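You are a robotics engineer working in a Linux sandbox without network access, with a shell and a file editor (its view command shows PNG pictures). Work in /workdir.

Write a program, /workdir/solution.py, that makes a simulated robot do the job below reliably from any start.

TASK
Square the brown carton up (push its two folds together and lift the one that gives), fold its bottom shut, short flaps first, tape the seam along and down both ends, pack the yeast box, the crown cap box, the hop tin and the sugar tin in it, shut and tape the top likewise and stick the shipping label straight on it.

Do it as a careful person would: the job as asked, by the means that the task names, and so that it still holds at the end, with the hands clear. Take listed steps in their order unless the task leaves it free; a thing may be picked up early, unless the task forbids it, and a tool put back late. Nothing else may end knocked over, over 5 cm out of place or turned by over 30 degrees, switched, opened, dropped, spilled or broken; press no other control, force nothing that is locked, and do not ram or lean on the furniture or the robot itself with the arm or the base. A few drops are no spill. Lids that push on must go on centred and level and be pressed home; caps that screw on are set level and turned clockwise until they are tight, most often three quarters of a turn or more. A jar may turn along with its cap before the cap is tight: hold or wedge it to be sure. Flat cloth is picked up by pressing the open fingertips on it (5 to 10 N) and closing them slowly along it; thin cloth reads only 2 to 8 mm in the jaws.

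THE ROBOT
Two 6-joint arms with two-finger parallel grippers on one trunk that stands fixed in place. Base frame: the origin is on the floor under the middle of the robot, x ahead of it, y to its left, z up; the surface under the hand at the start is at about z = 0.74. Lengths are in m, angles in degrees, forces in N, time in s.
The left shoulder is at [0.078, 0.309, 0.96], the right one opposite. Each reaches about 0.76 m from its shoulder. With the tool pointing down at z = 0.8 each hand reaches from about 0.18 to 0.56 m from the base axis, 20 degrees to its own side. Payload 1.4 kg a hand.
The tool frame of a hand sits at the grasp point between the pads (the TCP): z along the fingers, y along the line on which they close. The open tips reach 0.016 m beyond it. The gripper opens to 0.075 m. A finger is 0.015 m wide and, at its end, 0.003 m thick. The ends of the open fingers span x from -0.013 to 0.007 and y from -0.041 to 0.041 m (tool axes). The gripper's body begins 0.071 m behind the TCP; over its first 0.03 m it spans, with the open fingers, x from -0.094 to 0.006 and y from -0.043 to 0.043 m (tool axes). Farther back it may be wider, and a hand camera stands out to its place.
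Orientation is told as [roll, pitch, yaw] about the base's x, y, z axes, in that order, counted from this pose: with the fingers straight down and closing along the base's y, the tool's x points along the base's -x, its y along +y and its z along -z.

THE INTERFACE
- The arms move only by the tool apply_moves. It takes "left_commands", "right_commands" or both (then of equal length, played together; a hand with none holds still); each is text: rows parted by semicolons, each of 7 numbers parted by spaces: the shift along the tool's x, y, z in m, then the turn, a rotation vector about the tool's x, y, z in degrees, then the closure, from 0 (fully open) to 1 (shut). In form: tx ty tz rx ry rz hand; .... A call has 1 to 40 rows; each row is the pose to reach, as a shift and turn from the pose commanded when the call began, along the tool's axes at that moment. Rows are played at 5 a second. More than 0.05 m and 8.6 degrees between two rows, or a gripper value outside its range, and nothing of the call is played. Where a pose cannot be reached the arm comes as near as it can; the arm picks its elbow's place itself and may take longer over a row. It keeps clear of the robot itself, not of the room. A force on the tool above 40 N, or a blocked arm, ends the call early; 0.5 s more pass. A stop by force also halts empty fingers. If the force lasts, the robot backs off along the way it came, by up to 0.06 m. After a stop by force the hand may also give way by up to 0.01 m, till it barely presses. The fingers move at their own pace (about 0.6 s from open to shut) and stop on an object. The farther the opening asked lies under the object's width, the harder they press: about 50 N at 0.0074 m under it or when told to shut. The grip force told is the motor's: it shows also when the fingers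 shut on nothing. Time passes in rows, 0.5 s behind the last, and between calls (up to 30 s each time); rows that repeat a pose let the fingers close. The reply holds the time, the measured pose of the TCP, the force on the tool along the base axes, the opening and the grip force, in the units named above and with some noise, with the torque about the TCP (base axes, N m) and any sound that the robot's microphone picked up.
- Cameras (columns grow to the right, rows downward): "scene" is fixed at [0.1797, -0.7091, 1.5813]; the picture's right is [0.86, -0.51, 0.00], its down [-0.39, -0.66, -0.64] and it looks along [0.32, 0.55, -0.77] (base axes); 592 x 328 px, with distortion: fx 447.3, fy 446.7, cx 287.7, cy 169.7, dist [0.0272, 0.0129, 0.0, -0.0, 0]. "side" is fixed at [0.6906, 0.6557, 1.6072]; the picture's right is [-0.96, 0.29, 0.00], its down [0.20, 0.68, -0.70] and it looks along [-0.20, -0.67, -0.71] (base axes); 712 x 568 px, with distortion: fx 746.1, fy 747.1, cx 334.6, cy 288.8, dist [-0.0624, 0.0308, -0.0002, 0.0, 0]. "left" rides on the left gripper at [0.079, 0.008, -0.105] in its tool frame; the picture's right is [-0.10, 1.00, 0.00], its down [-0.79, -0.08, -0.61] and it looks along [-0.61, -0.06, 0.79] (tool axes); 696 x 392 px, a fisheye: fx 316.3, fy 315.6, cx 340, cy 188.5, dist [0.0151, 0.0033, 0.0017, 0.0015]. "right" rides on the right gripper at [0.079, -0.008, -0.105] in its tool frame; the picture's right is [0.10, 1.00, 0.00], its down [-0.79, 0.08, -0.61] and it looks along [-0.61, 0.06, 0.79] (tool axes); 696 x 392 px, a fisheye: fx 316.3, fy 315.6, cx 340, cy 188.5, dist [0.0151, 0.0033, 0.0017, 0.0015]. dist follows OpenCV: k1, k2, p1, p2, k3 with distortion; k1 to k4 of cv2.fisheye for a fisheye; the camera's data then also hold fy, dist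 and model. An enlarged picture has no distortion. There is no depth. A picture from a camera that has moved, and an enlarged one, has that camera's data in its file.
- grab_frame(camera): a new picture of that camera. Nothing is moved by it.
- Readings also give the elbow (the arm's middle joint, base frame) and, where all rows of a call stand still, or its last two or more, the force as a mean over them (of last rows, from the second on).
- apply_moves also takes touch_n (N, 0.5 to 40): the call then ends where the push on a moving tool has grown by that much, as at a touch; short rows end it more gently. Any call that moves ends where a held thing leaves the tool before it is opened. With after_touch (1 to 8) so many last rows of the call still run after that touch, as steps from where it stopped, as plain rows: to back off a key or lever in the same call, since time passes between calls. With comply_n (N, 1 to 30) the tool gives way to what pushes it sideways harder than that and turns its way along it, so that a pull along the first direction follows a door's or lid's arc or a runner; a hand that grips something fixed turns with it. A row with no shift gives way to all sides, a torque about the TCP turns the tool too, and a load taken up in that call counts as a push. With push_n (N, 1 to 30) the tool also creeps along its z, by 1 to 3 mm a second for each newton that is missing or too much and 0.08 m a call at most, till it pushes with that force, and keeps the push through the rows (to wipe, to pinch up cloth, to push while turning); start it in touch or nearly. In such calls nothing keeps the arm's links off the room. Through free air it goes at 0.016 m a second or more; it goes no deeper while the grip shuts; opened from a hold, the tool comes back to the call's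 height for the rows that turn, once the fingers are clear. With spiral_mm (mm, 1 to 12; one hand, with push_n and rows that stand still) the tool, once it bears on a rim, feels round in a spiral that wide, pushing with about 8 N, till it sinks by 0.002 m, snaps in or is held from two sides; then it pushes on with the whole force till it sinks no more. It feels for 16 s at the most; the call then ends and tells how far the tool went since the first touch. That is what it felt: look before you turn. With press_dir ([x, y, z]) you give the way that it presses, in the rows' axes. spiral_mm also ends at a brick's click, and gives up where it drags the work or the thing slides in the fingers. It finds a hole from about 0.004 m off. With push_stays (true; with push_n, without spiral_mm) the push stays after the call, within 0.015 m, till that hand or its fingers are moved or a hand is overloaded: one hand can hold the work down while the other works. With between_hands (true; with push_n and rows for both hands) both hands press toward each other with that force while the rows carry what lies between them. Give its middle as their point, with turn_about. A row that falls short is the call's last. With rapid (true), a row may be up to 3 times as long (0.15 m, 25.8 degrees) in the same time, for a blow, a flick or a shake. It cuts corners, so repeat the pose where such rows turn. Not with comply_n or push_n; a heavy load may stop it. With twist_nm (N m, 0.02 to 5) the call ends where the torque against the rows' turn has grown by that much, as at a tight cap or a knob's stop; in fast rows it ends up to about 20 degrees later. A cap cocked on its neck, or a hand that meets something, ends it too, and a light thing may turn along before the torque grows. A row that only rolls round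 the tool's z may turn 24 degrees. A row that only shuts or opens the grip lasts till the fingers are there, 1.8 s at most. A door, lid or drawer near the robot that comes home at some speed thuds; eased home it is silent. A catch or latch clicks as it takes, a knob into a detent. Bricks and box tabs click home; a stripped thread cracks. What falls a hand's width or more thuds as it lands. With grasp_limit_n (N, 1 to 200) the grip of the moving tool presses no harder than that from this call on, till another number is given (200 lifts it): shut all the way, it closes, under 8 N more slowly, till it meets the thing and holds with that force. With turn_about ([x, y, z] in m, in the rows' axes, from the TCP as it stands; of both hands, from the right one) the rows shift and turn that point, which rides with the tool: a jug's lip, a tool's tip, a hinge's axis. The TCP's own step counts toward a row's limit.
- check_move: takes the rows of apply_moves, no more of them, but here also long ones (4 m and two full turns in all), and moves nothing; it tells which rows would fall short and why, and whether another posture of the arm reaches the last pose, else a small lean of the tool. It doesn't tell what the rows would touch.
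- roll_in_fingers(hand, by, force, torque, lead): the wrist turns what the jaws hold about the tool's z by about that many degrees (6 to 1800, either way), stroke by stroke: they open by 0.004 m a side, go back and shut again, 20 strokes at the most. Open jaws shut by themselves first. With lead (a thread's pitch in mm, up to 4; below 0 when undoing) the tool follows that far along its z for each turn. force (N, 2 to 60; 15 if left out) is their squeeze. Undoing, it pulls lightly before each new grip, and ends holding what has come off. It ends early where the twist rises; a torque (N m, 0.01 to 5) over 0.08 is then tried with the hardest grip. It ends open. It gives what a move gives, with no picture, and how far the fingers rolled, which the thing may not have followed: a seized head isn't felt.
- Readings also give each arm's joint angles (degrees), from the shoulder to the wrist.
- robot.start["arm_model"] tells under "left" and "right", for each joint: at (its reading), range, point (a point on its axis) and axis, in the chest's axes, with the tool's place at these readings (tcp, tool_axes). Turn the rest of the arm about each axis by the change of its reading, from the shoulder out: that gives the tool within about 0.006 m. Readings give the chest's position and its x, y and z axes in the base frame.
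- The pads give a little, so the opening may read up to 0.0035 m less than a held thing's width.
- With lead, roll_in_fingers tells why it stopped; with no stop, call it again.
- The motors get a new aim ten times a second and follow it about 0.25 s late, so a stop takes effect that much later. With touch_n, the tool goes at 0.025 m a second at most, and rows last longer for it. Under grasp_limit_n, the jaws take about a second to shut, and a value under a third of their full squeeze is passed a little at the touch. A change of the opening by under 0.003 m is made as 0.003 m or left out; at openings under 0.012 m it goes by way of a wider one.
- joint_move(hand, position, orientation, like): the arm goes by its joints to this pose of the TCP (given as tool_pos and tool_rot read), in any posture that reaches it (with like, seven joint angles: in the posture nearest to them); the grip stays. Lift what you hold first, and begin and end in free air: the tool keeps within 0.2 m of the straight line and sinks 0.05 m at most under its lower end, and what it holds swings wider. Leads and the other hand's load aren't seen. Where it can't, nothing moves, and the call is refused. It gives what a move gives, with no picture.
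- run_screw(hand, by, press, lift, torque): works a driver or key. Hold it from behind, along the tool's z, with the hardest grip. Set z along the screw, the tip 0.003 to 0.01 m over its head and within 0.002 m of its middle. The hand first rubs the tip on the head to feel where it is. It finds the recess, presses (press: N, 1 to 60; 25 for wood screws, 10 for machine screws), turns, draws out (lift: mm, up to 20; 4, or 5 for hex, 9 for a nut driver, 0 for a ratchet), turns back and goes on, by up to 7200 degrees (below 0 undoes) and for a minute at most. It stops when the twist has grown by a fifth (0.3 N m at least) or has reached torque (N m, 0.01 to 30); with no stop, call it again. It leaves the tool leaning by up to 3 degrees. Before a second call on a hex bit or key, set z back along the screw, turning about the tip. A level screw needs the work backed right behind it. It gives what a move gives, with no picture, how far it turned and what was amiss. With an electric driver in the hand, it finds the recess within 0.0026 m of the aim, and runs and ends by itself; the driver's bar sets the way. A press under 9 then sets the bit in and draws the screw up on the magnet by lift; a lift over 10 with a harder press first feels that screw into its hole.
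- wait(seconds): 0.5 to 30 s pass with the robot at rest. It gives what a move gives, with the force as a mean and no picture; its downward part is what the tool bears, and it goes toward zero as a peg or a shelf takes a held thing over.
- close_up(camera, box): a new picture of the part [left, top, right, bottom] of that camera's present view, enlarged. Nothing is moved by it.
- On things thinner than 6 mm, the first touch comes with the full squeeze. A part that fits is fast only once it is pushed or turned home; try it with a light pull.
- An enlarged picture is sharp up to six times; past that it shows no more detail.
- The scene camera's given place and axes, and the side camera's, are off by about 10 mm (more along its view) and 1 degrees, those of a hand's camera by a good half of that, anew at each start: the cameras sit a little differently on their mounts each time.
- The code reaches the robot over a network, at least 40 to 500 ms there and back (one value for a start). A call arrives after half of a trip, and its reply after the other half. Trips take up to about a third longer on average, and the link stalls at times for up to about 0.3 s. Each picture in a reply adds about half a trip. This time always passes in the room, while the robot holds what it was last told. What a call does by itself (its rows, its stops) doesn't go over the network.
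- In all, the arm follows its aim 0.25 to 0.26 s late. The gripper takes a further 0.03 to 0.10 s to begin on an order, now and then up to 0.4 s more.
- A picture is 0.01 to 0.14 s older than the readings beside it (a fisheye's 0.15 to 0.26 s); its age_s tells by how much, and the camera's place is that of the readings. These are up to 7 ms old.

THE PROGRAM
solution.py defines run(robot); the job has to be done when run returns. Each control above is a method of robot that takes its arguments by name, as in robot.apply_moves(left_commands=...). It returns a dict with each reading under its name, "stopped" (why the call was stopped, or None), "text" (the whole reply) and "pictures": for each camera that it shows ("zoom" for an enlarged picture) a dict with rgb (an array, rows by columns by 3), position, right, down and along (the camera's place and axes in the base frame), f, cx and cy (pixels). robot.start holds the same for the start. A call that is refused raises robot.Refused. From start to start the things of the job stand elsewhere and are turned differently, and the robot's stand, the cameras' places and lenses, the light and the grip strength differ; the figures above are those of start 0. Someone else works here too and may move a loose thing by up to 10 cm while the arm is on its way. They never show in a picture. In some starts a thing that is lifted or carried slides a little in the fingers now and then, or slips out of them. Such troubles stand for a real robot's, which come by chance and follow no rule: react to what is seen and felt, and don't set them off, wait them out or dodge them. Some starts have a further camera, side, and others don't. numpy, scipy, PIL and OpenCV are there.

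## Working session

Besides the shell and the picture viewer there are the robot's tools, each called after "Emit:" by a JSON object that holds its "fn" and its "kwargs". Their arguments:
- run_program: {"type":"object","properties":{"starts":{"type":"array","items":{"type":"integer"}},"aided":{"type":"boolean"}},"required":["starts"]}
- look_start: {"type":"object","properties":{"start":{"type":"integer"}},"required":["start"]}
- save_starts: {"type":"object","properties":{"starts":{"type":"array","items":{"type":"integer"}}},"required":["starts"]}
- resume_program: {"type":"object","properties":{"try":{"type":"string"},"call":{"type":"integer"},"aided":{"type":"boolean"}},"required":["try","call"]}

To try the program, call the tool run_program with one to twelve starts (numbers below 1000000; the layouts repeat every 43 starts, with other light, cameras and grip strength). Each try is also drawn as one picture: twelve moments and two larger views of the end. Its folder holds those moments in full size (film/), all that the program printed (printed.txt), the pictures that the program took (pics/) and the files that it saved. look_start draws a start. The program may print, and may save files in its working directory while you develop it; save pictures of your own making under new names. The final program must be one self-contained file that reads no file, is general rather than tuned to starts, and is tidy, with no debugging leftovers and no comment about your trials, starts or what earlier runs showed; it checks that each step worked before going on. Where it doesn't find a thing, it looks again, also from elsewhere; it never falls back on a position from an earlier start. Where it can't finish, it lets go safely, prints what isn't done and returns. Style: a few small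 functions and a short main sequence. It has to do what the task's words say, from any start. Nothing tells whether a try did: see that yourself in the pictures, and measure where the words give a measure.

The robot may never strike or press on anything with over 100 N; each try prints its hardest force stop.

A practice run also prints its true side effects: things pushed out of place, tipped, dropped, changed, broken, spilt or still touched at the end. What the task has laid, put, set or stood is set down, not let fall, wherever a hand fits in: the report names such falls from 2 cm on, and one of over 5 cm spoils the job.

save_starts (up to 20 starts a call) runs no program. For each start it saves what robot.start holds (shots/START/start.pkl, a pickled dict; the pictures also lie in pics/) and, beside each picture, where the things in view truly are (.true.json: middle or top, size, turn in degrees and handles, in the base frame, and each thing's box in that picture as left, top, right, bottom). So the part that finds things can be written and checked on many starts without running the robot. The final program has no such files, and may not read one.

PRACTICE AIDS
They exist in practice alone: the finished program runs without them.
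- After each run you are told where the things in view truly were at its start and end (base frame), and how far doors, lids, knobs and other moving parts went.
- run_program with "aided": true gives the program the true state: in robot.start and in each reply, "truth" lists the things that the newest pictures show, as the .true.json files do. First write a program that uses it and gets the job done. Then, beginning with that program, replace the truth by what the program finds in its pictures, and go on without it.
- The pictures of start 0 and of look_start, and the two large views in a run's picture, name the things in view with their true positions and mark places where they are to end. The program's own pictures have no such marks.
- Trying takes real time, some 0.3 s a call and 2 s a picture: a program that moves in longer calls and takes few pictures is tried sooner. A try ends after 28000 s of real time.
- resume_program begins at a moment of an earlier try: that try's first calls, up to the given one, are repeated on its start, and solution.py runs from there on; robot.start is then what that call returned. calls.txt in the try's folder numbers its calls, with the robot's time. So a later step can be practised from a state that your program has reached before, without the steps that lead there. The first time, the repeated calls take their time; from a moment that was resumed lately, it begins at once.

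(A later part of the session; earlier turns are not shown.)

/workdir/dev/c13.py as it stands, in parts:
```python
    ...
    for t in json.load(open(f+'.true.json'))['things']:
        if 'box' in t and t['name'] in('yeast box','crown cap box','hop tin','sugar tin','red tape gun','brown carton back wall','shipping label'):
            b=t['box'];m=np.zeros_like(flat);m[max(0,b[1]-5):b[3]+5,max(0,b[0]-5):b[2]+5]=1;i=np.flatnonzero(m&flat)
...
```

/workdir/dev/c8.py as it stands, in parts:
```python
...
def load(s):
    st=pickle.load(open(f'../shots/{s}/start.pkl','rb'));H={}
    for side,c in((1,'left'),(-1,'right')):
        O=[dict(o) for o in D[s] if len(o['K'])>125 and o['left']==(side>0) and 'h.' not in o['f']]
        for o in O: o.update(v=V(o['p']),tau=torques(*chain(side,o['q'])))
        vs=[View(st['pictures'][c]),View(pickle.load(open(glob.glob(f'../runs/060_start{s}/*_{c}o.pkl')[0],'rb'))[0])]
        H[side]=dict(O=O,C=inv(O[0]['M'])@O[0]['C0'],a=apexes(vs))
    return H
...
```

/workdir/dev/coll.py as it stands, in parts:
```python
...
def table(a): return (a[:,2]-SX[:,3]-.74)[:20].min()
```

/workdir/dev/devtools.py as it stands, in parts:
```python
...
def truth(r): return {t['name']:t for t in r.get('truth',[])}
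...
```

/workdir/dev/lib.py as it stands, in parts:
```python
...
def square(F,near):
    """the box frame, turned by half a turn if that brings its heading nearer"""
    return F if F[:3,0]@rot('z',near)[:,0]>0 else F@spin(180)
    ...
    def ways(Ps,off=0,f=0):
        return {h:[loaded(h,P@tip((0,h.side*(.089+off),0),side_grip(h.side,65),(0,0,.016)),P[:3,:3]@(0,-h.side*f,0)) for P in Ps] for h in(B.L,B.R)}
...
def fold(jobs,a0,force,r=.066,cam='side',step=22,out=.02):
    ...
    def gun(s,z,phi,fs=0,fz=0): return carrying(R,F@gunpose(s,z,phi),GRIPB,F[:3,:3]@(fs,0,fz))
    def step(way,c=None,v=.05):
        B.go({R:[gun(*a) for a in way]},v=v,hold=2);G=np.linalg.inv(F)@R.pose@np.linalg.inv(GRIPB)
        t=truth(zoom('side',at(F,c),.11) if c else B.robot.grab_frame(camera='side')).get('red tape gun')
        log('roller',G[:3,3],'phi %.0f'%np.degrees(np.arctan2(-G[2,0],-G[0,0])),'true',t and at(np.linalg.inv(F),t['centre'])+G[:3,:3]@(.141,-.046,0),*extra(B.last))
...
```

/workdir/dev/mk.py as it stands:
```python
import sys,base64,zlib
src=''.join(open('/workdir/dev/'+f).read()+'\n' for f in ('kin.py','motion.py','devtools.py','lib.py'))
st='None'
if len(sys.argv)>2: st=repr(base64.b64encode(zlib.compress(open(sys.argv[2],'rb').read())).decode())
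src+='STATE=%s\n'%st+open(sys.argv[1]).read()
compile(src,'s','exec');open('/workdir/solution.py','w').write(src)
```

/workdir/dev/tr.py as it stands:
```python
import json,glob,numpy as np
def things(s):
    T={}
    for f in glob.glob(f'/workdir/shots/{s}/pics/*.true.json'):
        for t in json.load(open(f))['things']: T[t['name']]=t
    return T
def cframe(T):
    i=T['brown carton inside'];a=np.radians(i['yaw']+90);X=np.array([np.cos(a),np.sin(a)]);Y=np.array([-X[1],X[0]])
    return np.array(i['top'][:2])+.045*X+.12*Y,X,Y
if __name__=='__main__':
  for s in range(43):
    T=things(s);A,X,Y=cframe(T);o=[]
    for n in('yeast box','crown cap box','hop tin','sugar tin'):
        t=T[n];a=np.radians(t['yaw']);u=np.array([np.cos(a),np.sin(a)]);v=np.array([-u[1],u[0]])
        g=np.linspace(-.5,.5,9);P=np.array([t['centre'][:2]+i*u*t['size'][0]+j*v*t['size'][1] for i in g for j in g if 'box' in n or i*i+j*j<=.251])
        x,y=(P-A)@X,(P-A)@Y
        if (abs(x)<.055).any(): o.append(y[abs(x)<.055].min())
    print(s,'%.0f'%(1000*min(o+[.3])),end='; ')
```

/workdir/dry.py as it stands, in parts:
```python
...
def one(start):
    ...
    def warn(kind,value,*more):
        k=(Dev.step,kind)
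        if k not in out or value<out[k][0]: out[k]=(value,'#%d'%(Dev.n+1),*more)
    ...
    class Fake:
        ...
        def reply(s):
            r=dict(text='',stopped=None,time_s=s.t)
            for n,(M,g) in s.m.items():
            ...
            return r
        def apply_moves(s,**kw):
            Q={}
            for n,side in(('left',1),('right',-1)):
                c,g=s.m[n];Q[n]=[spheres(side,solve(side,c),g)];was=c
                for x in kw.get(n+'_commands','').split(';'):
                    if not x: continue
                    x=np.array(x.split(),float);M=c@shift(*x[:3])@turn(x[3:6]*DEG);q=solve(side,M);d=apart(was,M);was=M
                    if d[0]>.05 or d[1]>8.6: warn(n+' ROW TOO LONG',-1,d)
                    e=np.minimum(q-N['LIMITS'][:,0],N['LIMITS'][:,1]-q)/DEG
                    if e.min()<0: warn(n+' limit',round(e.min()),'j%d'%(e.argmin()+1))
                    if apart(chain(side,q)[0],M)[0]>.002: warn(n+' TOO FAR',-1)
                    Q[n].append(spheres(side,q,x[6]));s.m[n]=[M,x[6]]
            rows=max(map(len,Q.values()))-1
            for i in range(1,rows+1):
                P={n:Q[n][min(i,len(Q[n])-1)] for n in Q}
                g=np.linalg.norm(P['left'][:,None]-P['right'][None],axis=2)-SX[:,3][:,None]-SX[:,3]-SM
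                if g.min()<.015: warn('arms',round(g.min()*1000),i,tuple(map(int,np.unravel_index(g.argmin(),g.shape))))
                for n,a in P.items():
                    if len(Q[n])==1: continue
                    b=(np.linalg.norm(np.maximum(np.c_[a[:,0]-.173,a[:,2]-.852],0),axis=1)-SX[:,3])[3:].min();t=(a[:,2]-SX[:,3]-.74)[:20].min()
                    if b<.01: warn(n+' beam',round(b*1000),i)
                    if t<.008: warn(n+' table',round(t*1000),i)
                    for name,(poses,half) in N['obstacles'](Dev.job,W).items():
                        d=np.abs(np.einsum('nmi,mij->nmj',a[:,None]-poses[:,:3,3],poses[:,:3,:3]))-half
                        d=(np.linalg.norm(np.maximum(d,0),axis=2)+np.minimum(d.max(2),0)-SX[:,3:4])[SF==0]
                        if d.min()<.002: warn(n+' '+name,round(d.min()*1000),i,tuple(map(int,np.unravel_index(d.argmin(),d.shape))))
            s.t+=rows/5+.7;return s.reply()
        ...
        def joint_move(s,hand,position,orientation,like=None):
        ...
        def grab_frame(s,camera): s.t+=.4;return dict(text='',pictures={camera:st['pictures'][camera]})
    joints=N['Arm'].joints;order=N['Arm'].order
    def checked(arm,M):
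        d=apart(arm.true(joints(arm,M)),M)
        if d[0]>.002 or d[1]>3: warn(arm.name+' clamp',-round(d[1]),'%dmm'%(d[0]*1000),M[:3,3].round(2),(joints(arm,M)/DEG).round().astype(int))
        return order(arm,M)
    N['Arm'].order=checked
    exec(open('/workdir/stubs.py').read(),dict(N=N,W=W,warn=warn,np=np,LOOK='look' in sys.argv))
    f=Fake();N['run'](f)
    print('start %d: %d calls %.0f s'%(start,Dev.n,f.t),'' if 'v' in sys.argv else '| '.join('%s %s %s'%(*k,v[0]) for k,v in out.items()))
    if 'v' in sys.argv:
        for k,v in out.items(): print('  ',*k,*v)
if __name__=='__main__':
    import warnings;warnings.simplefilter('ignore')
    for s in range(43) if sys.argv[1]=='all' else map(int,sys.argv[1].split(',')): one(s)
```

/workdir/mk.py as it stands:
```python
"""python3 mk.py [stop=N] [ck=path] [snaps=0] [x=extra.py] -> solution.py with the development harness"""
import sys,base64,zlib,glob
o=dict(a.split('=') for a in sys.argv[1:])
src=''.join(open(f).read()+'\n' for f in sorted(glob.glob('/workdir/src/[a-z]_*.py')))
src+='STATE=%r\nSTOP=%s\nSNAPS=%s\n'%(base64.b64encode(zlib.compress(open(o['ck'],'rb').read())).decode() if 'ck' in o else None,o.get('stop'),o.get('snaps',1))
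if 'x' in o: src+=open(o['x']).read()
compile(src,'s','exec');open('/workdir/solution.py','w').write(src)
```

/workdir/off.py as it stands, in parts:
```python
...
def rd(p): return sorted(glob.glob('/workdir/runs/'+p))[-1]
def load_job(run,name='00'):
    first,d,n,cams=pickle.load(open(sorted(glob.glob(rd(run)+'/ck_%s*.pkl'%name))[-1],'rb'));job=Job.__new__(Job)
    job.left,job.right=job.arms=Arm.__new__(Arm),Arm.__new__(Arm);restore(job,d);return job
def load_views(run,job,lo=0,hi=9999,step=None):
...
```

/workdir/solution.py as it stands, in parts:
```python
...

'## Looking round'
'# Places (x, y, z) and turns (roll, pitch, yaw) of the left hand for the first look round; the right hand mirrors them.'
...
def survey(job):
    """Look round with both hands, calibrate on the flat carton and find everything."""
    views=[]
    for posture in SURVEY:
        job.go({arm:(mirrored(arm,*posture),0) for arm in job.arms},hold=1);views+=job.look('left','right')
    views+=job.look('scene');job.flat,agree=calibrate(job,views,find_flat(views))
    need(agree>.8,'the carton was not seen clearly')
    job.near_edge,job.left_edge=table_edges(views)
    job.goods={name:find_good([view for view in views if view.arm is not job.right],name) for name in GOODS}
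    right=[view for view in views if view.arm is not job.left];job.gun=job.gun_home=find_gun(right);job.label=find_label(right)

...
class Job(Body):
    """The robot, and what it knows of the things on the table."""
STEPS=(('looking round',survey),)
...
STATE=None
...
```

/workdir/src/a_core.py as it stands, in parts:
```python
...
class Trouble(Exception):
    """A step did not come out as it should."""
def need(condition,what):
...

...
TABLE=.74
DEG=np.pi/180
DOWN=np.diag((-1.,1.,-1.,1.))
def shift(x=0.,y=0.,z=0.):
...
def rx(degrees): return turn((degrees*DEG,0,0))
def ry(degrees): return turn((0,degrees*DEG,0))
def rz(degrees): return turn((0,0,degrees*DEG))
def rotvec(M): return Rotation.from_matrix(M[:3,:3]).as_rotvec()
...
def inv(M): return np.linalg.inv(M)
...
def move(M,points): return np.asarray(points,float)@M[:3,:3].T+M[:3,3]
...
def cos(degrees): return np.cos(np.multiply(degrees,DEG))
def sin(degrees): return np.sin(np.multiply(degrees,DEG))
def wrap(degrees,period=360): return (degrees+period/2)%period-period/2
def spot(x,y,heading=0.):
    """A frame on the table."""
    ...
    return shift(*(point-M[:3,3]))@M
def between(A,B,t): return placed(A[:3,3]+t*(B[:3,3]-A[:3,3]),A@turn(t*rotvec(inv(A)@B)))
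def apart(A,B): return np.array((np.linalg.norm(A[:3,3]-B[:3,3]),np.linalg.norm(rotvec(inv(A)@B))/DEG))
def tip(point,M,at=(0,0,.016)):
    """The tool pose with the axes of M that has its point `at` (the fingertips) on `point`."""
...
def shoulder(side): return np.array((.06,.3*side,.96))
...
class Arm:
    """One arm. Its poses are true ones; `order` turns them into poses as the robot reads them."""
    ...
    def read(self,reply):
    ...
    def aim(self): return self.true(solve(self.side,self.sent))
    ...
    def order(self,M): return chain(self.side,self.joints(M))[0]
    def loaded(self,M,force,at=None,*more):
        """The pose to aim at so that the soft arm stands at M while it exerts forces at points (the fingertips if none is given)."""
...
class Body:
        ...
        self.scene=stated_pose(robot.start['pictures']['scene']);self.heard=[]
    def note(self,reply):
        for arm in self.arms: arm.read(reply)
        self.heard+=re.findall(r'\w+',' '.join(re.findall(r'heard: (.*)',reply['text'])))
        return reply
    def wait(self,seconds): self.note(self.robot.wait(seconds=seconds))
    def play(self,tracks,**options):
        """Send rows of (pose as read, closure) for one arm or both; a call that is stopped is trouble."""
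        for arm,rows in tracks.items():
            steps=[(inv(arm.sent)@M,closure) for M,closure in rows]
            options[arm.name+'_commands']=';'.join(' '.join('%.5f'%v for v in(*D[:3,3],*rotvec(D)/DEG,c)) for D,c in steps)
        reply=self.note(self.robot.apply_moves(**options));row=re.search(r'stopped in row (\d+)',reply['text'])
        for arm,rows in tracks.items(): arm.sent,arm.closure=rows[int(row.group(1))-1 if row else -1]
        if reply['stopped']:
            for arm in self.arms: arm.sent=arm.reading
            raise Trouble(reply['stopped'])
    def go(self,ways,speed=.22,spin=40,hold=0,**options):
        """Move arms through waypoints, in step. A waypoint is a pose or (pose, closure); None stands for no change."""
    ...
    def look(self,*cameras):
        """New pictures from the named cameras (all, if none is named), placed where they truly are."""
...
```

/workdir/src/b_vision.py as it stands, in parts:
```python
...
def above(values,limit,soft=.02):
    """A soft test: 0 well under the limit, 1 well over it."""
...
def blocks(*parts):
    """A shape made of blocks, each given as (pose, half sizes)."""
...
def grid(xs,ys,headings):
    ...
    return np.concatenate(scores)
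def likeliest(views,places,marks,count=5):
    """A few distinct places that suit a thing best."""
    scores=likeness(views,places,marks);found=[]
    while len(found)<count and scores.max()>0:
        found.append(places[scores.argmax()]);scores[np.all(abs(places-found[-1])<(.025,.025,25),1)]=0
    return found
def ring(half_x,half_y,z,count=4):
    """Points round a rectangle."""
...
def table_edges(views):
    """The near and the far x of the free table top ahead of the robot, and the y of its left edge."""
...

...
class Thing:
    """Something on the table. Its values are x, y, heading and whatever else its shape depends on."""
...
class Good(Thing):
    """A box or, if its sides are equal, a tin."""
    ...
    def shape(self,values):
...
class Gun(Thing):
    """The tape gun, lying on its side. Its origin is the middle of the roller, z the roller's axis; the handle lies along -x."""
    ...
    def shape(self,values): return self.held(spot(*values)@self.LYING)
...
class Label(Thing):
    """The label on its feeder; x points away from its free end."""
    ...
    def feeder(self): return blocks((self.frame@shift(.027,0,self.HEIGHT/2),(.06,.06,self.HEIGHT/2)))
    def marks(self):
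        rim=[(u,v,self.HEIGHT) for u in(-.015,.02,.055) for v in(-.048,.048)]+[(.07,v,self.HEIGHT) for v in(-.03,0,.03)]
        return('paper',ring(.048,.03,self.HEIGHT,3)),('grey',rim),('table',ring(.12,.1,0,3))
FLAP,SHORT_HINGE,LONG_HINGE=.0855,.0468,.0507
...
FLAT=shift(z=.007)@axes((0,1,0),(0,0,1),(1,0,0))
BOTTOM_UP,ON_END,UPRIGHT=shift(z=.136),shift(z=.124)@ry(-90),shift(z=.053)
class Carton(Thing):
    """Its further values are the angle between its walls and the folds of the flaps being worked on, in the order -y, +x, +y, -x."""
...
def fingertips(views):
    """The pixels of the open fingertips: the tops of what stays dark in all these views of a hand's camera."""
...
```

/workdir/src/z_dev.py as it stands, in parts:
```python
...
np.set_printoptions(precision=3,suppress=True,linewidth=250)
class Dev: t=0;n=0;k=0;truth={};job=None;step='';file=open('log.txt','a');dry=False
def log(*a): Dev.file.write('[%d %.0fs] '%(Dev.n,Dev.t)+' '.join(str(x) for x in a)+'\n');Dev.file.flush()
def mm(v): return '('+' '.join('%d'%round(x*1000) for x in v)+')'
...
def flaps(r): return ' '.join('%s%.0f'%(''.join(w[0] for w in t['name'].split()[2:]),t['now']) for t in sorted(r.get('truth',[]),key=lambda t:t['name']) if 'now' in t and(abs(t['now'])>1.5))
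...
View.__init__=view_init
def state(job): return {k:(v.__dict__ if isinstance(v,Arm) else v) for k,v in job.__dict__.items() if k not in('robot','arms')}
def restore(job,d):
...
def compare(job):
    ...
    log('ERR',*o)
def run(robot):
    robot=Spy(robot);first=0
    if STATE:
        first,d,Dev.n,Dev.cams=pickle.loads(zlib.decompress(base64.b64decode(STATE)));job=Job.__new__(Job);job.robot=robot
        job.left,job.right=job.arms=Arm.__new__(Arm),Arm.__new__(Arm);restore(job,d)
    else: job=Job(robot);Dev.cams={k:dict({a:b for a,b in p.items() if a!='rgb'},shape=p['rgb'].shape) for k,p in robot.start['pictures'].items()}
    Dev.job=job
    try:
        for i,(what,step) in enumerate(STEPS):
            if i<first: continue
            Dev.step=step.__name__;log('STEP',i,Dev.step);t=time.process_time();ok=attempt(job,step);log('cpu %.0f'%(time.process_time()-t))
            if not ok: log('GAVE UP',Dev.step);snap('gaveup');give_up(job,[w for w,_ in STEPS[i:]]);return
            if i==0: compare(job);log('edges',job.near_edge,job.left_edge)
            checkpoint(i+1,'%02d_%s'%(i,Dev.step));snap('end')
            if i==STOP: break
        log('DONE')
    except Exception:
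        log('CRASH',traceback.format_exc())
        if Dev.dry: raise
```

```bash
cd /workdir; python3 - <<'E'
s=open('src/b_vision.py').read()
s=s.replace("('grey',rim),('table',ring(.12,.1,0,3))","('grey',rim),*[('table',ring(.12,.1,0,3))]*2").replace("count=5):","count=6):")
open('src/b_vision.py','w').write(s)
s=open('src/a_core.py').read()
s=s.replace("def between(A,B,t)","def raised(M,z): return shift(z=z)@M\ndef between(A,B,t)")
s=s.replace("""    def note(self,reply):""","""    def grip(self,arm,limit=200):
        \"\"\"Shut a hand; gives the width of what it holds.\"\"\"
        self.go({arm:(None,1)},hold=2 if limit==200 else 5,grasp_limit_n=limit);return arm.gap
    def note(self,reply):""")
s=s.replace("""        if reply['stopped']:
            for arm in self.arms: arm.sent=arm.reading
            raise Trouble(reply['stopped'])
""","""        for arm in self.arms:
            if reply['stopped'] or arm.name+' hand out of reach' in reply['text']: arm.sent=arm.reading
        need(not reply['stopped'],reply['stopped'])
    def jump(self,arm,M):
        \"\"\"Move through free air by the joints, which also puts the arm's aim right after a stop.\"\"\"
        M=arm.order(M);turned=Rotation.from_rotvec(rotvec(M@DOWN)).as_euler('xyz',degrees=True)
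        self.note(self.robot.joint_move(hand=arm.name,position=M[:3,3].tolist(),orientation=turned.tolist()));arm.sent=M
""")
open('src/a_core.py','w').write(s)
E
cat > src/c_survey.py <<'E'
'## Looking round'
'# Places (x, y, z) and turns (roll, pitch, yaw) of the left hand; the right hand mirrors them.'
SURVEY=((.27,.3,1.,0,-8,0),(.4,.3,.97,0,-10,0),(.36,.16,.89,-10,5,-25),(.33,.27,.89,-30,5,10),(.34,.28,.9,-15,-45,-75),(.31,.4,.9,20,-45,-60),(.27,.21,.9,35,-45,-45),(.27,.15,1.05,10,-15,-75))
WATCH=(.29,.26,1.07,20,-35,-75)
OVERLOOK=((.27,.3,1.02,0,-12,0),(.38,.36,1.,0,-18,15),(.36,.24,1.06,0,-28,-25),WATCH)
'# Points on the outside of an open hand, in its own frame.'
HAND_POINTS=[(x,k*y,z) for k in(1,-1) for x,y,z in((.007,.041,.016),(-.013,.041,.016),(.007,.047,-.02),(-.05,.047,-.025),(.006,.05,-.07),(-.094,.05,-.065),(.06,.015,-.095),(.1,.02,-.095),(.1,.02,-.13),(-.094,.04,-.17),(.005,.04,-.17))]
def mirrored(arm,x,y,z,roll,pitch,yaw): return shift(x,arm.side*y,z)@rz(arm.side*yaw)@ry(pitch)@rx(arm.side*roll)@DOWN
def distance(points,shape):
    """How far the nearest of the points is from the shape."""
    poses,half=shape;off=abs(np.einsum('nmi,mij->nmj',np.asarray(points)[:,None]-poses[:,:3,3],poses[:,:3,:3]))-half
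    return(np.linalg.norm(np.maximum(off,0),axis=2)+np.minimum(off.max(2),0)).min()
def joined(*shapes): return tuple(np.concatenate(part) for part in zip(*shapes))
class Job(Body):
    """The robot, and what it knows of the things on the table."""
    def __init__(self,robot):
        super().__init__(robot);self.carton,self.gun,self.label=Carton(),Gun(),Label();self.table=self.gun_home=None
        self.goods=[Good('yeast box','blue',(.0425,.025,.015)),Good('crown cap box','red',(.04,.026,.02)),Good('hop tin','green',(.027,.027,.02)),Good('sugar tin','yellow',(.025,.025,.019))]
        self.loose=[self.carton,self.gun,self.label,*self.goods]
    def bench(self,x,y,heading=0):
        """A working place, shifted to suit the table."""
        return spot(x+np.clip(self.table.near-.29,-.03,.045),y+np.clip((self.table.left-.56)/4,-.05,0),heading)
    def clutter(self,*but):
        """All that stands on the table, as one shape."""
        behind=blocks((shift(self.table.far,0,TABLE)@ry(20)@shift(.1,0,.15),(.1,1,.15)))
        return joined(behind,*[thing.feeder() if thing is self.label else thing.shape(thing.values) for thing in self.loose if thing not in but])
    def stayed(self,thing):
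        """Look at a thing again and measure it; tells whether it is still about where it was."""
        was=thing.frame;need(thing.find(self.look()),f'the {thing.name} was not found again')
        return all(apart(was,thing.frame)<(.012,6))
    def hover(self,thing,ways):
        """Take the hands to a thing, and follow it if it has been moved in the meantime."""
        for _ in range(4):
            self.go(ways(),hold=1)
            if self.stayed(thing): return
        raise Trouble(f'the {thing.name} does not stay in its place')
    def watch(self,*arms):
        """Stand hands aside, with their cameras on the carton."""
        self.go({arm:(mirrored(arm,*WATCH),0) for arm in arms or self.arms},hold=1)
def look_round(job,postures):
    views=[]
    for posture in postures:
        job.go({arm:(mirrored(arm,*posture),0) for arm in job.arms},hold=1);views+=job.look('left','right')
    return views+job.look('scene')
def find_all(job,views):
    """Find all loose things, each in the views of the hand on its side; gives those that were not seen."""
    far={thing:job.right if thing in job.goods else None if thing is job.carton else job.left for thing in job.loose}
    return [thing for thing in job.loose if not thing.find([view for view in views if not view.arm or view.arm is not far[thing]],job.table)]
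def survey(job):
    """Look round with both hands, calibrate on the flat carton and find everything."""
    views=look_round(job,SURVEY);need(calibrate(job,views,job.carton)>.8,'the carton was not seen clearly')
    job.table=table_edges([view for view in views if view.arm])
    missing=find_all(job,views) and find_all(job,views+look_round(job,OVERLOOK))
    need(not missing,'not found: '+', '.join(thing.name for thing in missing));job.gun_home=job.gun.frame
E
cat > src/d_goods.py <<'E'
'## The goods'
SLOTS={'yeast box':(.033,.007),'crown cap box':(-.033,.007),'hop tin':(.033,.037),'sugar tin':(-.033,.047)}
def over(arm,M,z=.88):
    """The way to a pose, up over the things on the table and down again."""
    now=arm.aim;return [raised(now,max(0,z-now[2,3])),raised(M,max(0,z-M[2,3])),M]
def roominess(arm,clutter,M,lift=.07):
    """How comfortably an open hand can come down to M: over 0 if its joints and the things round it allow that."""
    ease=arm.ease(M,raised(M,lift));points=move(M,HAND_POINTS)
    return ease/400 if ease<0 else min(ease/400,.02,distance(points,clutter)-.004,points[2:,2].min()-TABLE-.004)
def grip_on(good,yaw,pitch=0):
    """A pose of the hand in the good's frame."""
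    return rz(yaw)@shift(z=2*good.half[2]-(.012 if pitch else .007))@ry(pitch)@DOWN
def yaws(good): return range(0,360,15) if good.tin else(0,180)
def best_grip(job,good,pitches=(0,)):
    """The most comfortable grip on a good, upright if that will do; None if there is none."""
    clutter=job.clutter(good)
    for pitch in pitches:
        grips=[grip_on(good,yaw,pitch) for yaw in yaws(good)];room=[roominess(job.left,clutter,good.frame@grip) for grip in grips]
        if max(room)>.003: return grips[np.argmax(room)]
def rake(job,good):
    """Draw a good that is out of reach nearer, with a finger's pad on its top."""
    arm=job.left;clutter=job.clutter(good);top=move(good.frame,(0,0,2*good.half[2]));back=shoulder(1)-top;bearing=np.arctan2(back[1],back[0])/DEG
    pads=[tip(top,rz(bearing+aside)@ry(lean)@rz(90*k)@DOWN,(0,-k*.011,.016)) for aside in(-20,0,20) for lean in(35,45,55,65) for k in(1,-1)]
    M=max(pads,key=lambda M:arm.ease(M,raised(M,.03)))
    pulls=[.1*np.array((cos(bearing+aside),sin(bearing+aside),0)) for aside in(0,-25,25,-50,50)]
    pull=max(pulls,key=lambda d:min(.05,distance([top+t*d-(0,0,.028) for t in(.5,1)],clutter)))
    job.go({arm:[(pose,.7) for pose in over(arm,raised(M,.03))]},hold=1)
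    if not job.stayed(good): return
    job.go({arm:[M,*[arm.loaded(shift(*t*pull)@M,(0,0,-3)) for t in(0,.5,1)]]},speed=.06)
    job.go({arm:raised(arm.pose,.08)},hold=1);good.values[:2]+=pull[:2];job.stayed(good)
def take(job,good,pitches=(0,)):
    """Grip a good with the left hand, drawing it nearer first if need be; gives the hand's pose in its frame."""
    arm=job.left
    for _ in range(6):
        grip=best_grip(job,good,pitches)
        if grip is None: rake(job,good);continue
        job.go({arm:[(M,0) for M in over(arm,good.frame@raised(grip,.07))]},hold=1)
        if not job.stayed(good): continue
        job.go({arm:good.frame@grip},speed=.1,hold=1)
        if abs(job.grip(arm,20)-2*good.half[1])<.006: return grip
        job.go({arm:[(None,0),(None,0),raised(arm.aim,.07)]},grasp_limit_n=200)
    raise Trouble(f'the {good.name} could not be gripped')
def in_store(job,place):
    """Whether a place lies clear of the work on the carton and on the table."""
    return job.bench(0,.275)[1,3]<place[1]<job.table.left-.03 and place[0]>max(job.table.near,.17)+.045
def store(job,good):
    """Set a good aside, where the left hand can later take it from straight above."""
    arm=job.left;grip=take(job,good,(0,-15,15,-30,30,-45,45));clutter=job.clutter(good)
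    def merit(place):
        room=distance(move(spot(*place),ring(*good.half[:2],.005,2)),clutter)
        return room>.03 and min(roominess(arm,clutter,spot(*place)@G) for G in(grip,grip_on(good,0)))>.003 and 1-.3*abs(place[0]-.4)+.1*place[1]-abs(room-.05)
    places=[p for p in grid(np.arange(.22,.6,.025),job.table.left-np.arange(.04,.3,.025),np.arange(0,360,30)) if in_store(job,p)]
    place=max(places,key=merit);need(merit(place),f'there is no room for the {good.name}');M=spot(*place)@grip
    job.go({arm:over(arm,raised(M,.02),TABLE+.085)});job.go({arm:M},speed=.08,hold=1);need(arm.gap>.03,f'the {good.name} slipped')
    job.go({arm:[(None,0),(None,0),raised(M,.07)]},hold=1,grasp_limit_n=200);good.values=place;job.stayed(good)
def clear_bench(job):
    """Set aside the goods that lie in the way or far off."""
    job.watch(job.right)
    for good in sorted(job.goods,key=lambda good:np.linalg.norm(good.values[:2]-shoulder(1)[:2])):
        if not in_store(job,good.values) or best_grip(job,good) is None: store(job,good)
E
cat > src/e_square.py <<'E'
'## Squaring the carton up'
def clear_of_table(poses,grip,corners,gap):
    """The hand's poses, raised till the corners of what it holds by `grip` clear the table."""
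    return [raised(M,max(0,TABLE+gap-move(M@inv(grip),corners)[:,2].min())) for M in poses]
def slide_flat(job):
    """Slide the flat carton to the middle of the bench under two fingertips."""
    carton,goal=job.carton,job.bench(.42,.025)
    def finger(arm):
        poses=[tip((x,arm.side*y,.013),rx(-arm.side*lean)@ry(-pitch)@DOWN) for y in(.155,.12) for x in(0,-.05) for lean in(10,18) for pitch in(0,15)]
        return max(poses,key=lambda P:min(12,arm.ease(carton.frame@raised(P,.04),carton.frame@P,goal@P)))
    for _ in range(3):
        job.hover(carton,lambda:{arm:[(M,1) for M in over(arm,carton.frame@raised(finger(arm),.05))] for arm in job.arms})
        if all(apart(carton.frame,goal)<(.02,5)): return
        start,fingers=carton.frame,{arm:finger(arm) for arm in job.arms}
        job.go({arm:[start@P,*[arm.loaded(between(start,goal,t)@P,(0,0,-4)) for t in(0,.5,1)]] for arm,P in fingers.items()},speed=.06,spin=20,hold=1)
        job.go({arm:raised(arm.pose,.05) for arm in job.arms});carton.values[:3]=*goal[:2,3],0;job.stayed(carton)
    raise Trouble('the carton did not slide to the middle')
def lift_fold(job):
    """Push the right fold against the left hand, lift it and pinch it; gives the hand's pose in the flat carton's frame."""
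    left,right,carton=job.left,job.right,job.carton;stop=tip((-.02,.213,.002),rx(-12)@DOWN@rz(90))
    def tilted(angle): return carton.frame@shift(y=.205)@rx(-angle)@shift(y=-.205)
    def hook(angle,depth): return tip(move(tilted(angle),(-.02,depth-.205,.001)),carton.frame@rx(-25)@rz(60)@ry(-90)@rz(-90)@DOWN,(0,-.02,.016))
    job.hover(carton,lambda:{left:(carton.frame@shift(0,.005,.05)@stop,0),right:[raised(right.aim,.02),(raised(hook(0,-.025),.06),.5)]})
    job.go({left:left.loaded(carton.frame@stop,(0,0,-1)),right:hook(0,-.018)},speed=.08)
    job.go({right:[raised(hook(0,depth),-.004) for depth in(-.012,.025)]},speed=.04,hold=1)
    job.go({right:[hook(angle,.025+.0006*angle) for angle in range(5,26,5)]},speed=.1,hold=1)
    job.go({right:(right.aim@shift(y=-.014),1)},speed=.03,hold=3,grasp_limit_n=200)
    need(right.gap>.005,'the fold was missed');return inv(tilted(25))@right.aim
def stand_up(job):
    """Stand the flat carton on its top flaps, held by its right fold."""
    left,right,carton=job.left,job.right,job.carton;grip=lift_fold(job);place=job.bench(.367,-.01,90)
    end=shift(*place[:2,3],TABLE+.1355)@ry(90)@shift(z=-.007)@grip
    job.go({left:[shift(0,.02,.08)@left.aim,mirrored(left,*WATCH)]})
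    way=clear_of_table([between(right.aim,end,t) for t in np.linspace(0,1,11)],grip,ring(.1355,.205,0,1),.025)
    job.go({right:way+[raised(end,.003)]},speed=.1,spin=30,hold=1)
    job.go({right:(None,.8)},hold=2);need(job.grip(right)>.005,'the carton slipped')
    carton.stance,carton.values=BOTTOM_UP,np.r_[place[:2,3],90,178,0,0,0,0];job.stayed(carton)
def strip(job,arm,edge):
    """Feel for the long flap, which stands a little proud of the other layer, draw it aside and grip it farther down."""
    frame,k,lift=job.carton.frame,arm.side,-.004
    def at(along,out,up): return shift(*frame[:3,:3]@(k*along,k*out,up+lift))@edge
    for _ in range(14):
        job.go({arm:[(None,.7),at(0,0,0),None,(None,1)]},speed=.08,hold=2)
        if not .001<arm.gap<.006: lift+=.002 if arm.gap>.003 else -.003;continue
        job.go({arm:[at(0,.005,0),(at(0,.011,0),.825)]},speed=.03,hold=1)
        job.go({arm:[at(0,.013,-.02),at(.06,.005,-.04)]},speed=.05,hold=1)
        job.go({arm:(at(.06,0,-.04),1)},hold=2)
        if .001<arm.gap<.006: return
        job.go({arm:[(None,.7),at(.06,0,.01),at(0,0,.01)]},speed=.1);lift-=.003
    raise Trouble('the layers of the carton did not part')
def pull_open(job):
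    """Take a long flap in each hand and pull the walls apart, well past square, so that they spring back to square."""
    left,right,carton=job.left,job.right,job.carton;frame=carton.frame
    def edge(arm,along,up,lean): return frame@tip((arm.side*along,arm.side*.004,.2715+up),rz(-90)@rx(-arm.side*lean)@rz(-90)@DOWN)
    job.go({left:[(edge(left,.145,.03,25),.3),edge(left,.065,.02,25)]});strip(job,left,edge(left,.065,0,25))
    job.go({right:[(None,.5),None,edge(right,.185,-.025,45),edge(right,.065,-.006,30)]},speed=.12);strip(job,right,edge(right,.065,0,30))
    grips={arm:inv(frame)@arm.aim for arm in job.arms}
    def held(arm,angle): return frame@shift(y=-.0001*angle)@rz(.2*max(0,angle-90))@shift(*arm.side*.085*np.array((cos(angle)-1,sin(angle),0)))@grips[arm]
    job.go({arm:[held(arm,angle) for angle in range(10,131,10)] for arm in job.arms},speed=.12);job.wait(20)
    job.go({arm:[held(arm,angle) for angle in range(120,89,-10)] for arm in job.arms},speed=.12,hold=1)
    job.go({arm:[(None,.5),None,raised(arm.aim@shift(z=-.03),.03)] for arm in job.arms});job.watch()
    carton.values[[0,3]]=carton.values[0]+.009,90;job.stayed(carton);need(abs(carton.values[3]-90)<10,'the carton is not square')
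def square_up(job):
    slide_flat(job);stand_up(job);pull_open(job)
E
cat > src/y_main.py <<'E'
'## The job'
STEPS=(('looking round',survey),('making room',clear_bench),('squaring the carton up',square_up))
def attempt(job,step):
    try: step(job);return True
    except Trouble as trouble: log('TROUBLE',trouble)
def give_up(job,todo): pass
E
python3 - <<'E'
s=open('/workdir/src/z_dev.py').read()
a=s.index("def state(job)");b=s.index("def run(robot)")
s=s[:a]+'''def freeze(job):
    import io
    f=io.BytesIO();P=pickle.Pickler(f);names={id(v):k for k,v in globals().items() if isinstance(v,type) or k in('FLAT','BOTTOM_UP','ON_END','UPRIGHT')};names[id(job.robot)]='robot'
    P.persistent_id=lambda o:names.get(id(o)) if names.get(id(o)) in('robot','FLAT','BOTTOM_UP','ON_END','UPRIGHT','Job','Arm','Carton','Good','Gun','Label','Table') else None
    P.dump(job);return f.getvalue()
def thaw(data,robot=None):
    import io
    U=pickle.Unpickler(io.BytesIO(data));U.persistent_load=lambda k:robot if k=='robot' else globals()[k];return U.load()
def checkpoint(index,name):
    job=Dev.job;job.wait(.5);pickle.dump((index,freeze(job),Dev.n,Dev.cams,Dev.gauge),open('ck_%s.pkl'%name,'wb'));log('CHECKPOINT',name,Dev.n)
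def truly(thing):
    "true values of a thing, from the pictures of the last few calls"
    T={k:t for k,t in Dev.truth.items() if t['n']>Dev.n-(30 if Dev.step=='survey' else 3)}
    def true(name,off=(0,0,0),a=0):
        t=T.get(name)
        return t and np.r_[move(spot(*t['centre'][:2],t['yaw']+a),off)[:2],t['yaw']+a]
    if isinstance(thing,Gun): return true('red tape gun',(.141,-.046,0))
    if isinstance(thing,Label): return true('shipping label',a=90)
    if isinstance(thing,Good): return true(thing.name)
    if thing.stance is FLAT: return true('brown carton',(0,-.085,0),90)
    a,b=T.get('brown carton'),T.get('brown carton back wall')
    if a and b: return np.r_[np.add(a['centre'],b['centre'])[:2]/2,a['yaw']]
_find=Thing.find;_fit=fit
def fit(*a,**k): r=_fit(*a,**k);Dev.agree.append(round(float(r[2]),2));return r
def find(thing,views,table=None):
    Dev.agree=[];was=None if thing.values is None else thing.values.copy();ok=_find(thing,views,table);t=truly(thing)
    if ok and t is not None and Dev.gauge is None: Dev.gauge=thing.values[:2]-t[:2]
    log('  find',thing.name,Dev.agree,ok and '%s %s'%(mm(thing.values[:2]),mm(thing.values[2:]/1000)),'moved',ok and was is not None and mm(thing.values[:2]-was[:2]),'ERR' if ok and t is not None else '',*([mm(thing.values[:2]-t[:2]-Dev.gauge),'%.0f'%wrap(thing.values[2]-t[2],180)] if ok and t is not None else []),
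        flaps({'truth':[t for t in Dev.truth.values() if t['n']>Dev.n-3]}) if isinstance(thing,Carton) and thing.stance is not FLAT else '')
    for v in views:
        if hasattr(v,'n') and len(views)<4: pickle.dump((thing.name,was,thing.values,getattr(thing,'stance',None),getattr(thing,'other_flaps',None)),open('f%03d.pkl'%Dev.n,'wb'))
    return ok
Thing.find=find
'''+s[b:]
s=s.replace("class Dev: ","class Dev: gauge=None;agree=[];")
s=s.replace("""        first,d,Dev.n,Dev.cams=pickle.loads(zlib.decompress(base64.b64decode(STATE)));job=Job.__new__(Job);job.robot=robot
        job.left,job.right=job.arms=Arm.__new__(Arm),Arm.__new__(Arm);restore(job,d)
""","""        first,d,Dev.n,Dev.cams,Dev.gauge=pickle.loads(zlib.decompress(base64.b64decode(STATE)));job=thaw(d,robot)
""").replace("            if i==0: compare(job);log('edges',job.near_edge,job.left_edge)\n","            if i==0: log('table',np.array(job.table))\n")
open('/workdir/src/z_dev.py','w').write(s)
s=open('/workdir/off.py').read()
s=s.replace("""    first,d,n,cams=pickle.load(open(sorted(glob.glob(rd(run)+'/ck_%s*.pkl'%name))[-1],'rb'));job=Job.__new__(Job)
    job.left,job.right=job.arms=Arm.__new__(Arm),Arm.__new__(Arm);restore(job,d);return job""","""    return thaw(pickle.load(open(sorted(glob.glob(rd(run)+'/ck_%s*.pkl'%name))[-1],'rb'))[1])""")
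open('/workdir/off.py','w').write(s)
E
cat > stubs.py <<'E'
N['need']=lambda c,w:None
def obstacles(job,W):
    if not job.table or job.gun_home is None: return {}
    o={'card':tuple(a[:1] for a in job.clutter()),'feeder':job.label.feeder()}
    if job.carton.stance is not N['FLAT']: o['carton']=job.carton.shape(job.carton.values)
    if not getattr(job,'holds_gun',0): o['gun']=job.gun.shape(job.gun.values)
    o.update({g.name:g.shape(g.values) for g in job.goods if g in job.loose})
    return o
N['obstacles']=obstacles
if not LOOK:
    class V:
        def __init__(s,picture,pose,arm=None,q=None): s.pose,s.arm,s.q=pose,arm,q
    N['View']=V
    def calibrate(job,views,carton): carton.values=np.r_[W['flat'],2,0,0,0,0];return 1
    def find(thing,views,table=None):
        if thing.values is None: thing.values=np.array(W[thing.name.replace('tape ','')],float)
        return True
    N['Thing'].find=find;N.update(calibrate=calibrate,table_edges=lambda v:N['Table'](*np.subtract(W['edges'],.01)))
    grip=N['Body'].grip
    def fake_grip(job,arm,limit=200):
        grip(job,arm,limit);return .051 if limit==20 else .008
    N['Body'].grip=fake_grip
    rake=N['rake']
    def counted(job,good): warn('rake '+good.name,1);rake(job,good)
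    N['rake']=counted
    store=N['store']
    def stored(job,good):
        store(job,good);warn('store '+good.name[:5],'%d,%d,%d'%(*good.values[:2]*100,good.values[2]))
    if 'v' in __import__('sys').argv: N['store']=stored
E
python3 mk.py; time python3 dry.py 12,28,36,3 v
```

```text
start 12: 87 calls 136 s 
   clear_bench store hop t 49,51,300 #40
   square_up right table 0 #59 1
start 28: 126 calls 191 s 
   clear_bench store hop t 54,37,120 #40
   clear_bench rake yeast box 1 #40
   clear_bench left table 1 #44 7
   clear_bench store yeast 39,37,0 #79
   square_up right table 1 #98 1
start 36: 132 calls 204 s 
   clear_bench store yeast 39,29,330 #40
   clear_bench store sugar 51,32,0 #52
   clear_bench store crown 29,24,300 #64
   clear_bench rake hop tin 1 #64
   clear_bench left clamp -26 #79 2mm [0.3  0.32 0.82] [  -1   14  126   56   81 -116]
   clear_bench store hop t 29,32,0 #85
   square_up right table 0 #104 1
start 3: 87 calls 138 s 
   clear_bench store sugar 39,49,0 #40
   square_up right table 0 #59 1
   square_up right gun -9 #59 1 (9, 6)
real	0m6.021s
user	0m6.167s
sys	0m0.048s
```

```bash
cd /workdir; python3 - <<'E'
s=open('src/d_goods.py').read()
s=s.replace("and 1-.3*abs(place[0]-.4)+.1*place[1]-abs(room-.05)","and 1-.3*place[0]+.5*place[1]")
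open('src/d_goods.py','w').write(s)
s=open('stubs.py').read()
s=s.replace("N['need']=lambda c,w:None","N['need']=lambda c,w:c or not any(k in str(w) for k in('no room','no way')) or warn(w,-1)")
open('stubs.py','w').write(s)
E
python3 mk.py; time python3 dry.py all | sed 's/| square_up right table [01]//; s/square_up right table [01]//; s/clear_bench //g; s/square_up //g; s/ calls//; s/start //' | tr '\n' ';'
```

```text
0: 111 176 s left beam -15;1: 87 139 s ;2: 87 139 s ;3: 87 138 s | right gun -9;4: 111 171 s left beam -12;5: 129 191 s rake yeast box 1;6: 111 165 s ;7: 99 157 s ;8: 111 172 s ;9: 87 136 s ;10: 99 156 s ;11: 99 162 s ;12: 87 138 s ;13: 99 158 s ;14: 87 136 s ;15: 99 151 s ;16: 108 162 s rake yeast box 1;17: 96 148 s rake yeast box 1| left beam -15;18: 111 175 s ;19: 111 173 s left beam 3;20: 111 173 s ;21: 111 166 s ;22: 111 172 s left beam -13;23: 108 166 s rake yeast box 1;24: 123 181 s ;25: 111 174 s left beam -17;26: 99 155 s ;27: 108 163 s rake hop tin 1;28: 126 187 s rake yeast box 1| left table 1| there is no room for the yeast box -1;29: 120 188 s rake yeast box 1| left limit -6| left TOO FAR -1;30: 87 141 s ;31: 120 180 s rake yeast box 1;32: 99 157 s ;33: 99 153 s ;34: 87 136 s left beam -12;35: 108 164 s rake hop tin 1;36: 132 198 s rake hop tin 1;37: 99 153 s ;38: 87 140 s ;39: 120 184 s left beam -5| rake yeast box 1;40: 111 165 s left beam 10;41: 123 183 s left beam 2;42: 132 200 s rake hop tin 1;
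real	1m8.938s
user	1m8.903s
sys	0m0.180s
```

```bash
cd /workdir; python3 - <<'E'
s=open('src/d_goods.py').read()
a=s.index("def in_store");
s=s[:a]+'''def in_store(job,good,place):
    """Whether a good at that place is clear of the work on the carton, and well on the table."""
    x,y,_=move(spot(*place),ring(*good.half[:2],0,1) if not good.tin else ring(.023,.023,0,1)).T
    return job.bench(0,.26)[1,3]<y.min() and y.max()<job.table.left-.005 and x.min()>job.table.near+.005
def store(job,good):
    """Set a good aside, where the left hand can later take it from straight above."""
    arm=job.left;grip=take(job,good,(0,-15,15,-30,30,-45,45));clutter=job.clutter(good)
    def suits(place):
        roomy=in_store(job,good,place) and distance(move(spot(*place),ring(*good.half[:2],.005)),clutter)>.026
        return roomy and min(roominess(arm,clutter,spot(*place)@G) for G in(grip,grip_on(good,0)))>.003
    places=grid(np.arange(max(.26,job.table.near+.035),.6,.015),job.table.left-np.arange(.035,.3,.015),np.arange(0,360,30))
    place=next(filter(suits,sorted(places,key=lambda p:p[0]-1.5*p[1])),None)
    need(place is not None,f'there is no room for the {good.name}');M=spot(*place)@grip
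    job.go({arm:over(arm,raised(M,.02),TABLE+.085)});job.go({arm:M},speed=.08,hold=1);need(arm.gap>.03,f'the {good.name} slipped')
    job.go({arm:[(None,0),None,raised(M,.07)]},hold=1,grasp_limit_n=200);good.values=place;job.stayed(good)
def clear_bench(job):
    """Set aside the goods that lie in the way or far off; on a narrow table, set all of them close together."""
    job.watch(job.right);narrow=(job.table.left-job.bench(0,.26)[1,3])*(.6-job.table.near)<.06
    for good in sorted(job.goods,key=lambda good:np.linalg.norm(good.values[:2]-shoulder(1)[:2])):
        if narrow or not in_store(job,good,good.values) or best_grip(job,good) is None: store(job,good)
'''
s=s.replace("[(None,0),(None,0),","[(None,0),None,")
open('src/d_goods.py','w').write(s)
s=open('src/c_survey.py').read()
s=s.replace("(self.table.left-.56)/4,-.05,0)","(self.table.left-.56)/3,-.06,0)")
s=s.replace("""        \"\"\"All that stands on the table, as one shape.\"\"\"
        behind=blocks((shift(self.table.far,0,TABLE)@ry(20)@shift(.1,0,.15),(.1,1,.15)))
        return joined(behind,""","""        \"\"\"The robot's stand, the back of the table and all that lies on it, as one shape.\"\"\"
        fixed=blocks((shift(self.table.far,0,TABLE)@ry(20)@shift(.1,0,.15),(.1,1,.15)),(shift(0,0,TABLE),(.18,1,.12)))
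        return joined(fixed,""")
open('src/c_survey.py','w').write(s)
s=open('dry.py').read()
s=s.replace("    f=Fake();N['run'](f)\n","    f=Fake()\n    try: N['run'](f)\n    except Exception as e:\n        if 'v' in sys.argv: raise\n        warn('CRASH',repr(e))\n")
open('dry.py','w').write(s)
E
cat > dall.sh <<'E'
#!/bin/bash
cd /workdir; (python3 dry.py $(seq -s, 0 2 42) > /tmp/d0 & python3 dry.py $(seq -s, 1 2 41) > /tmp/d1; wait); cat /tmp/d0 /tmp/d1 | sort -k2 -n | sed -E "s/square_up right table [01]//; s/clear_bench //g; s/square_up //g; s/ calls//; s/start //; s/: [0-9]+ [0-9]+ s/:/; $1" | sed -E 's/\| *\|/|/g; s/: *\|/:/; s/\| *$//' | grep -vE '^[0-9]+: *$' | tr '\n' ';'; echo
E
chmod +x dall.sh; python3 mk.py; ./dall.sh; python3 dry.py 29,28 v
```

```text
3: rake yeast box 1| left beam -49| left limit -31;5: rake yeast box 1;7: left beam 6;16: rake yeast box 1;17: rake yeast box 1| left beam -49;22: left beam -3;23: rake yeast box 1;24: left beam 9;27: rake hop tin 1;28: rake yeast box 1| left table 1;29: rake yeast box 1;30: rake yeast box 1| left beam -49;31: rake yeast box 1;34: left beam 4;35: rake hop tin 1;36: rake hop tin 1;38: left beam -6;39: rake yeast box 1;40: rake yeast box 1| left beam -49| left clamp -4| left limit -27;41: rake yeast box 1| left beam -49;42: rake hop tin 1;
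start 29: 120 calls 192 s 
   clear_bench store hop t 41,47,0 #40
   clear_bench rake yeast box 1 #40
   clear_bench store yeast 29,34,120 #61
   clear_bench store sugar 50,46,60 #73
   square_up right table 0 #92 1
start 28: 150 calls 219 s 
   clear_bench store crown 39,37,0 #40
   clear_bench store hop t 49,37,0 #52
   clear_bench store sugar 37,28,0 #64
   clear_bench rake yeast box 1 #64
   clear_bench left table 1 #68 7
   clear_bench store yeast 48,28,0 #103
   square_up right table 1 #122 1
```

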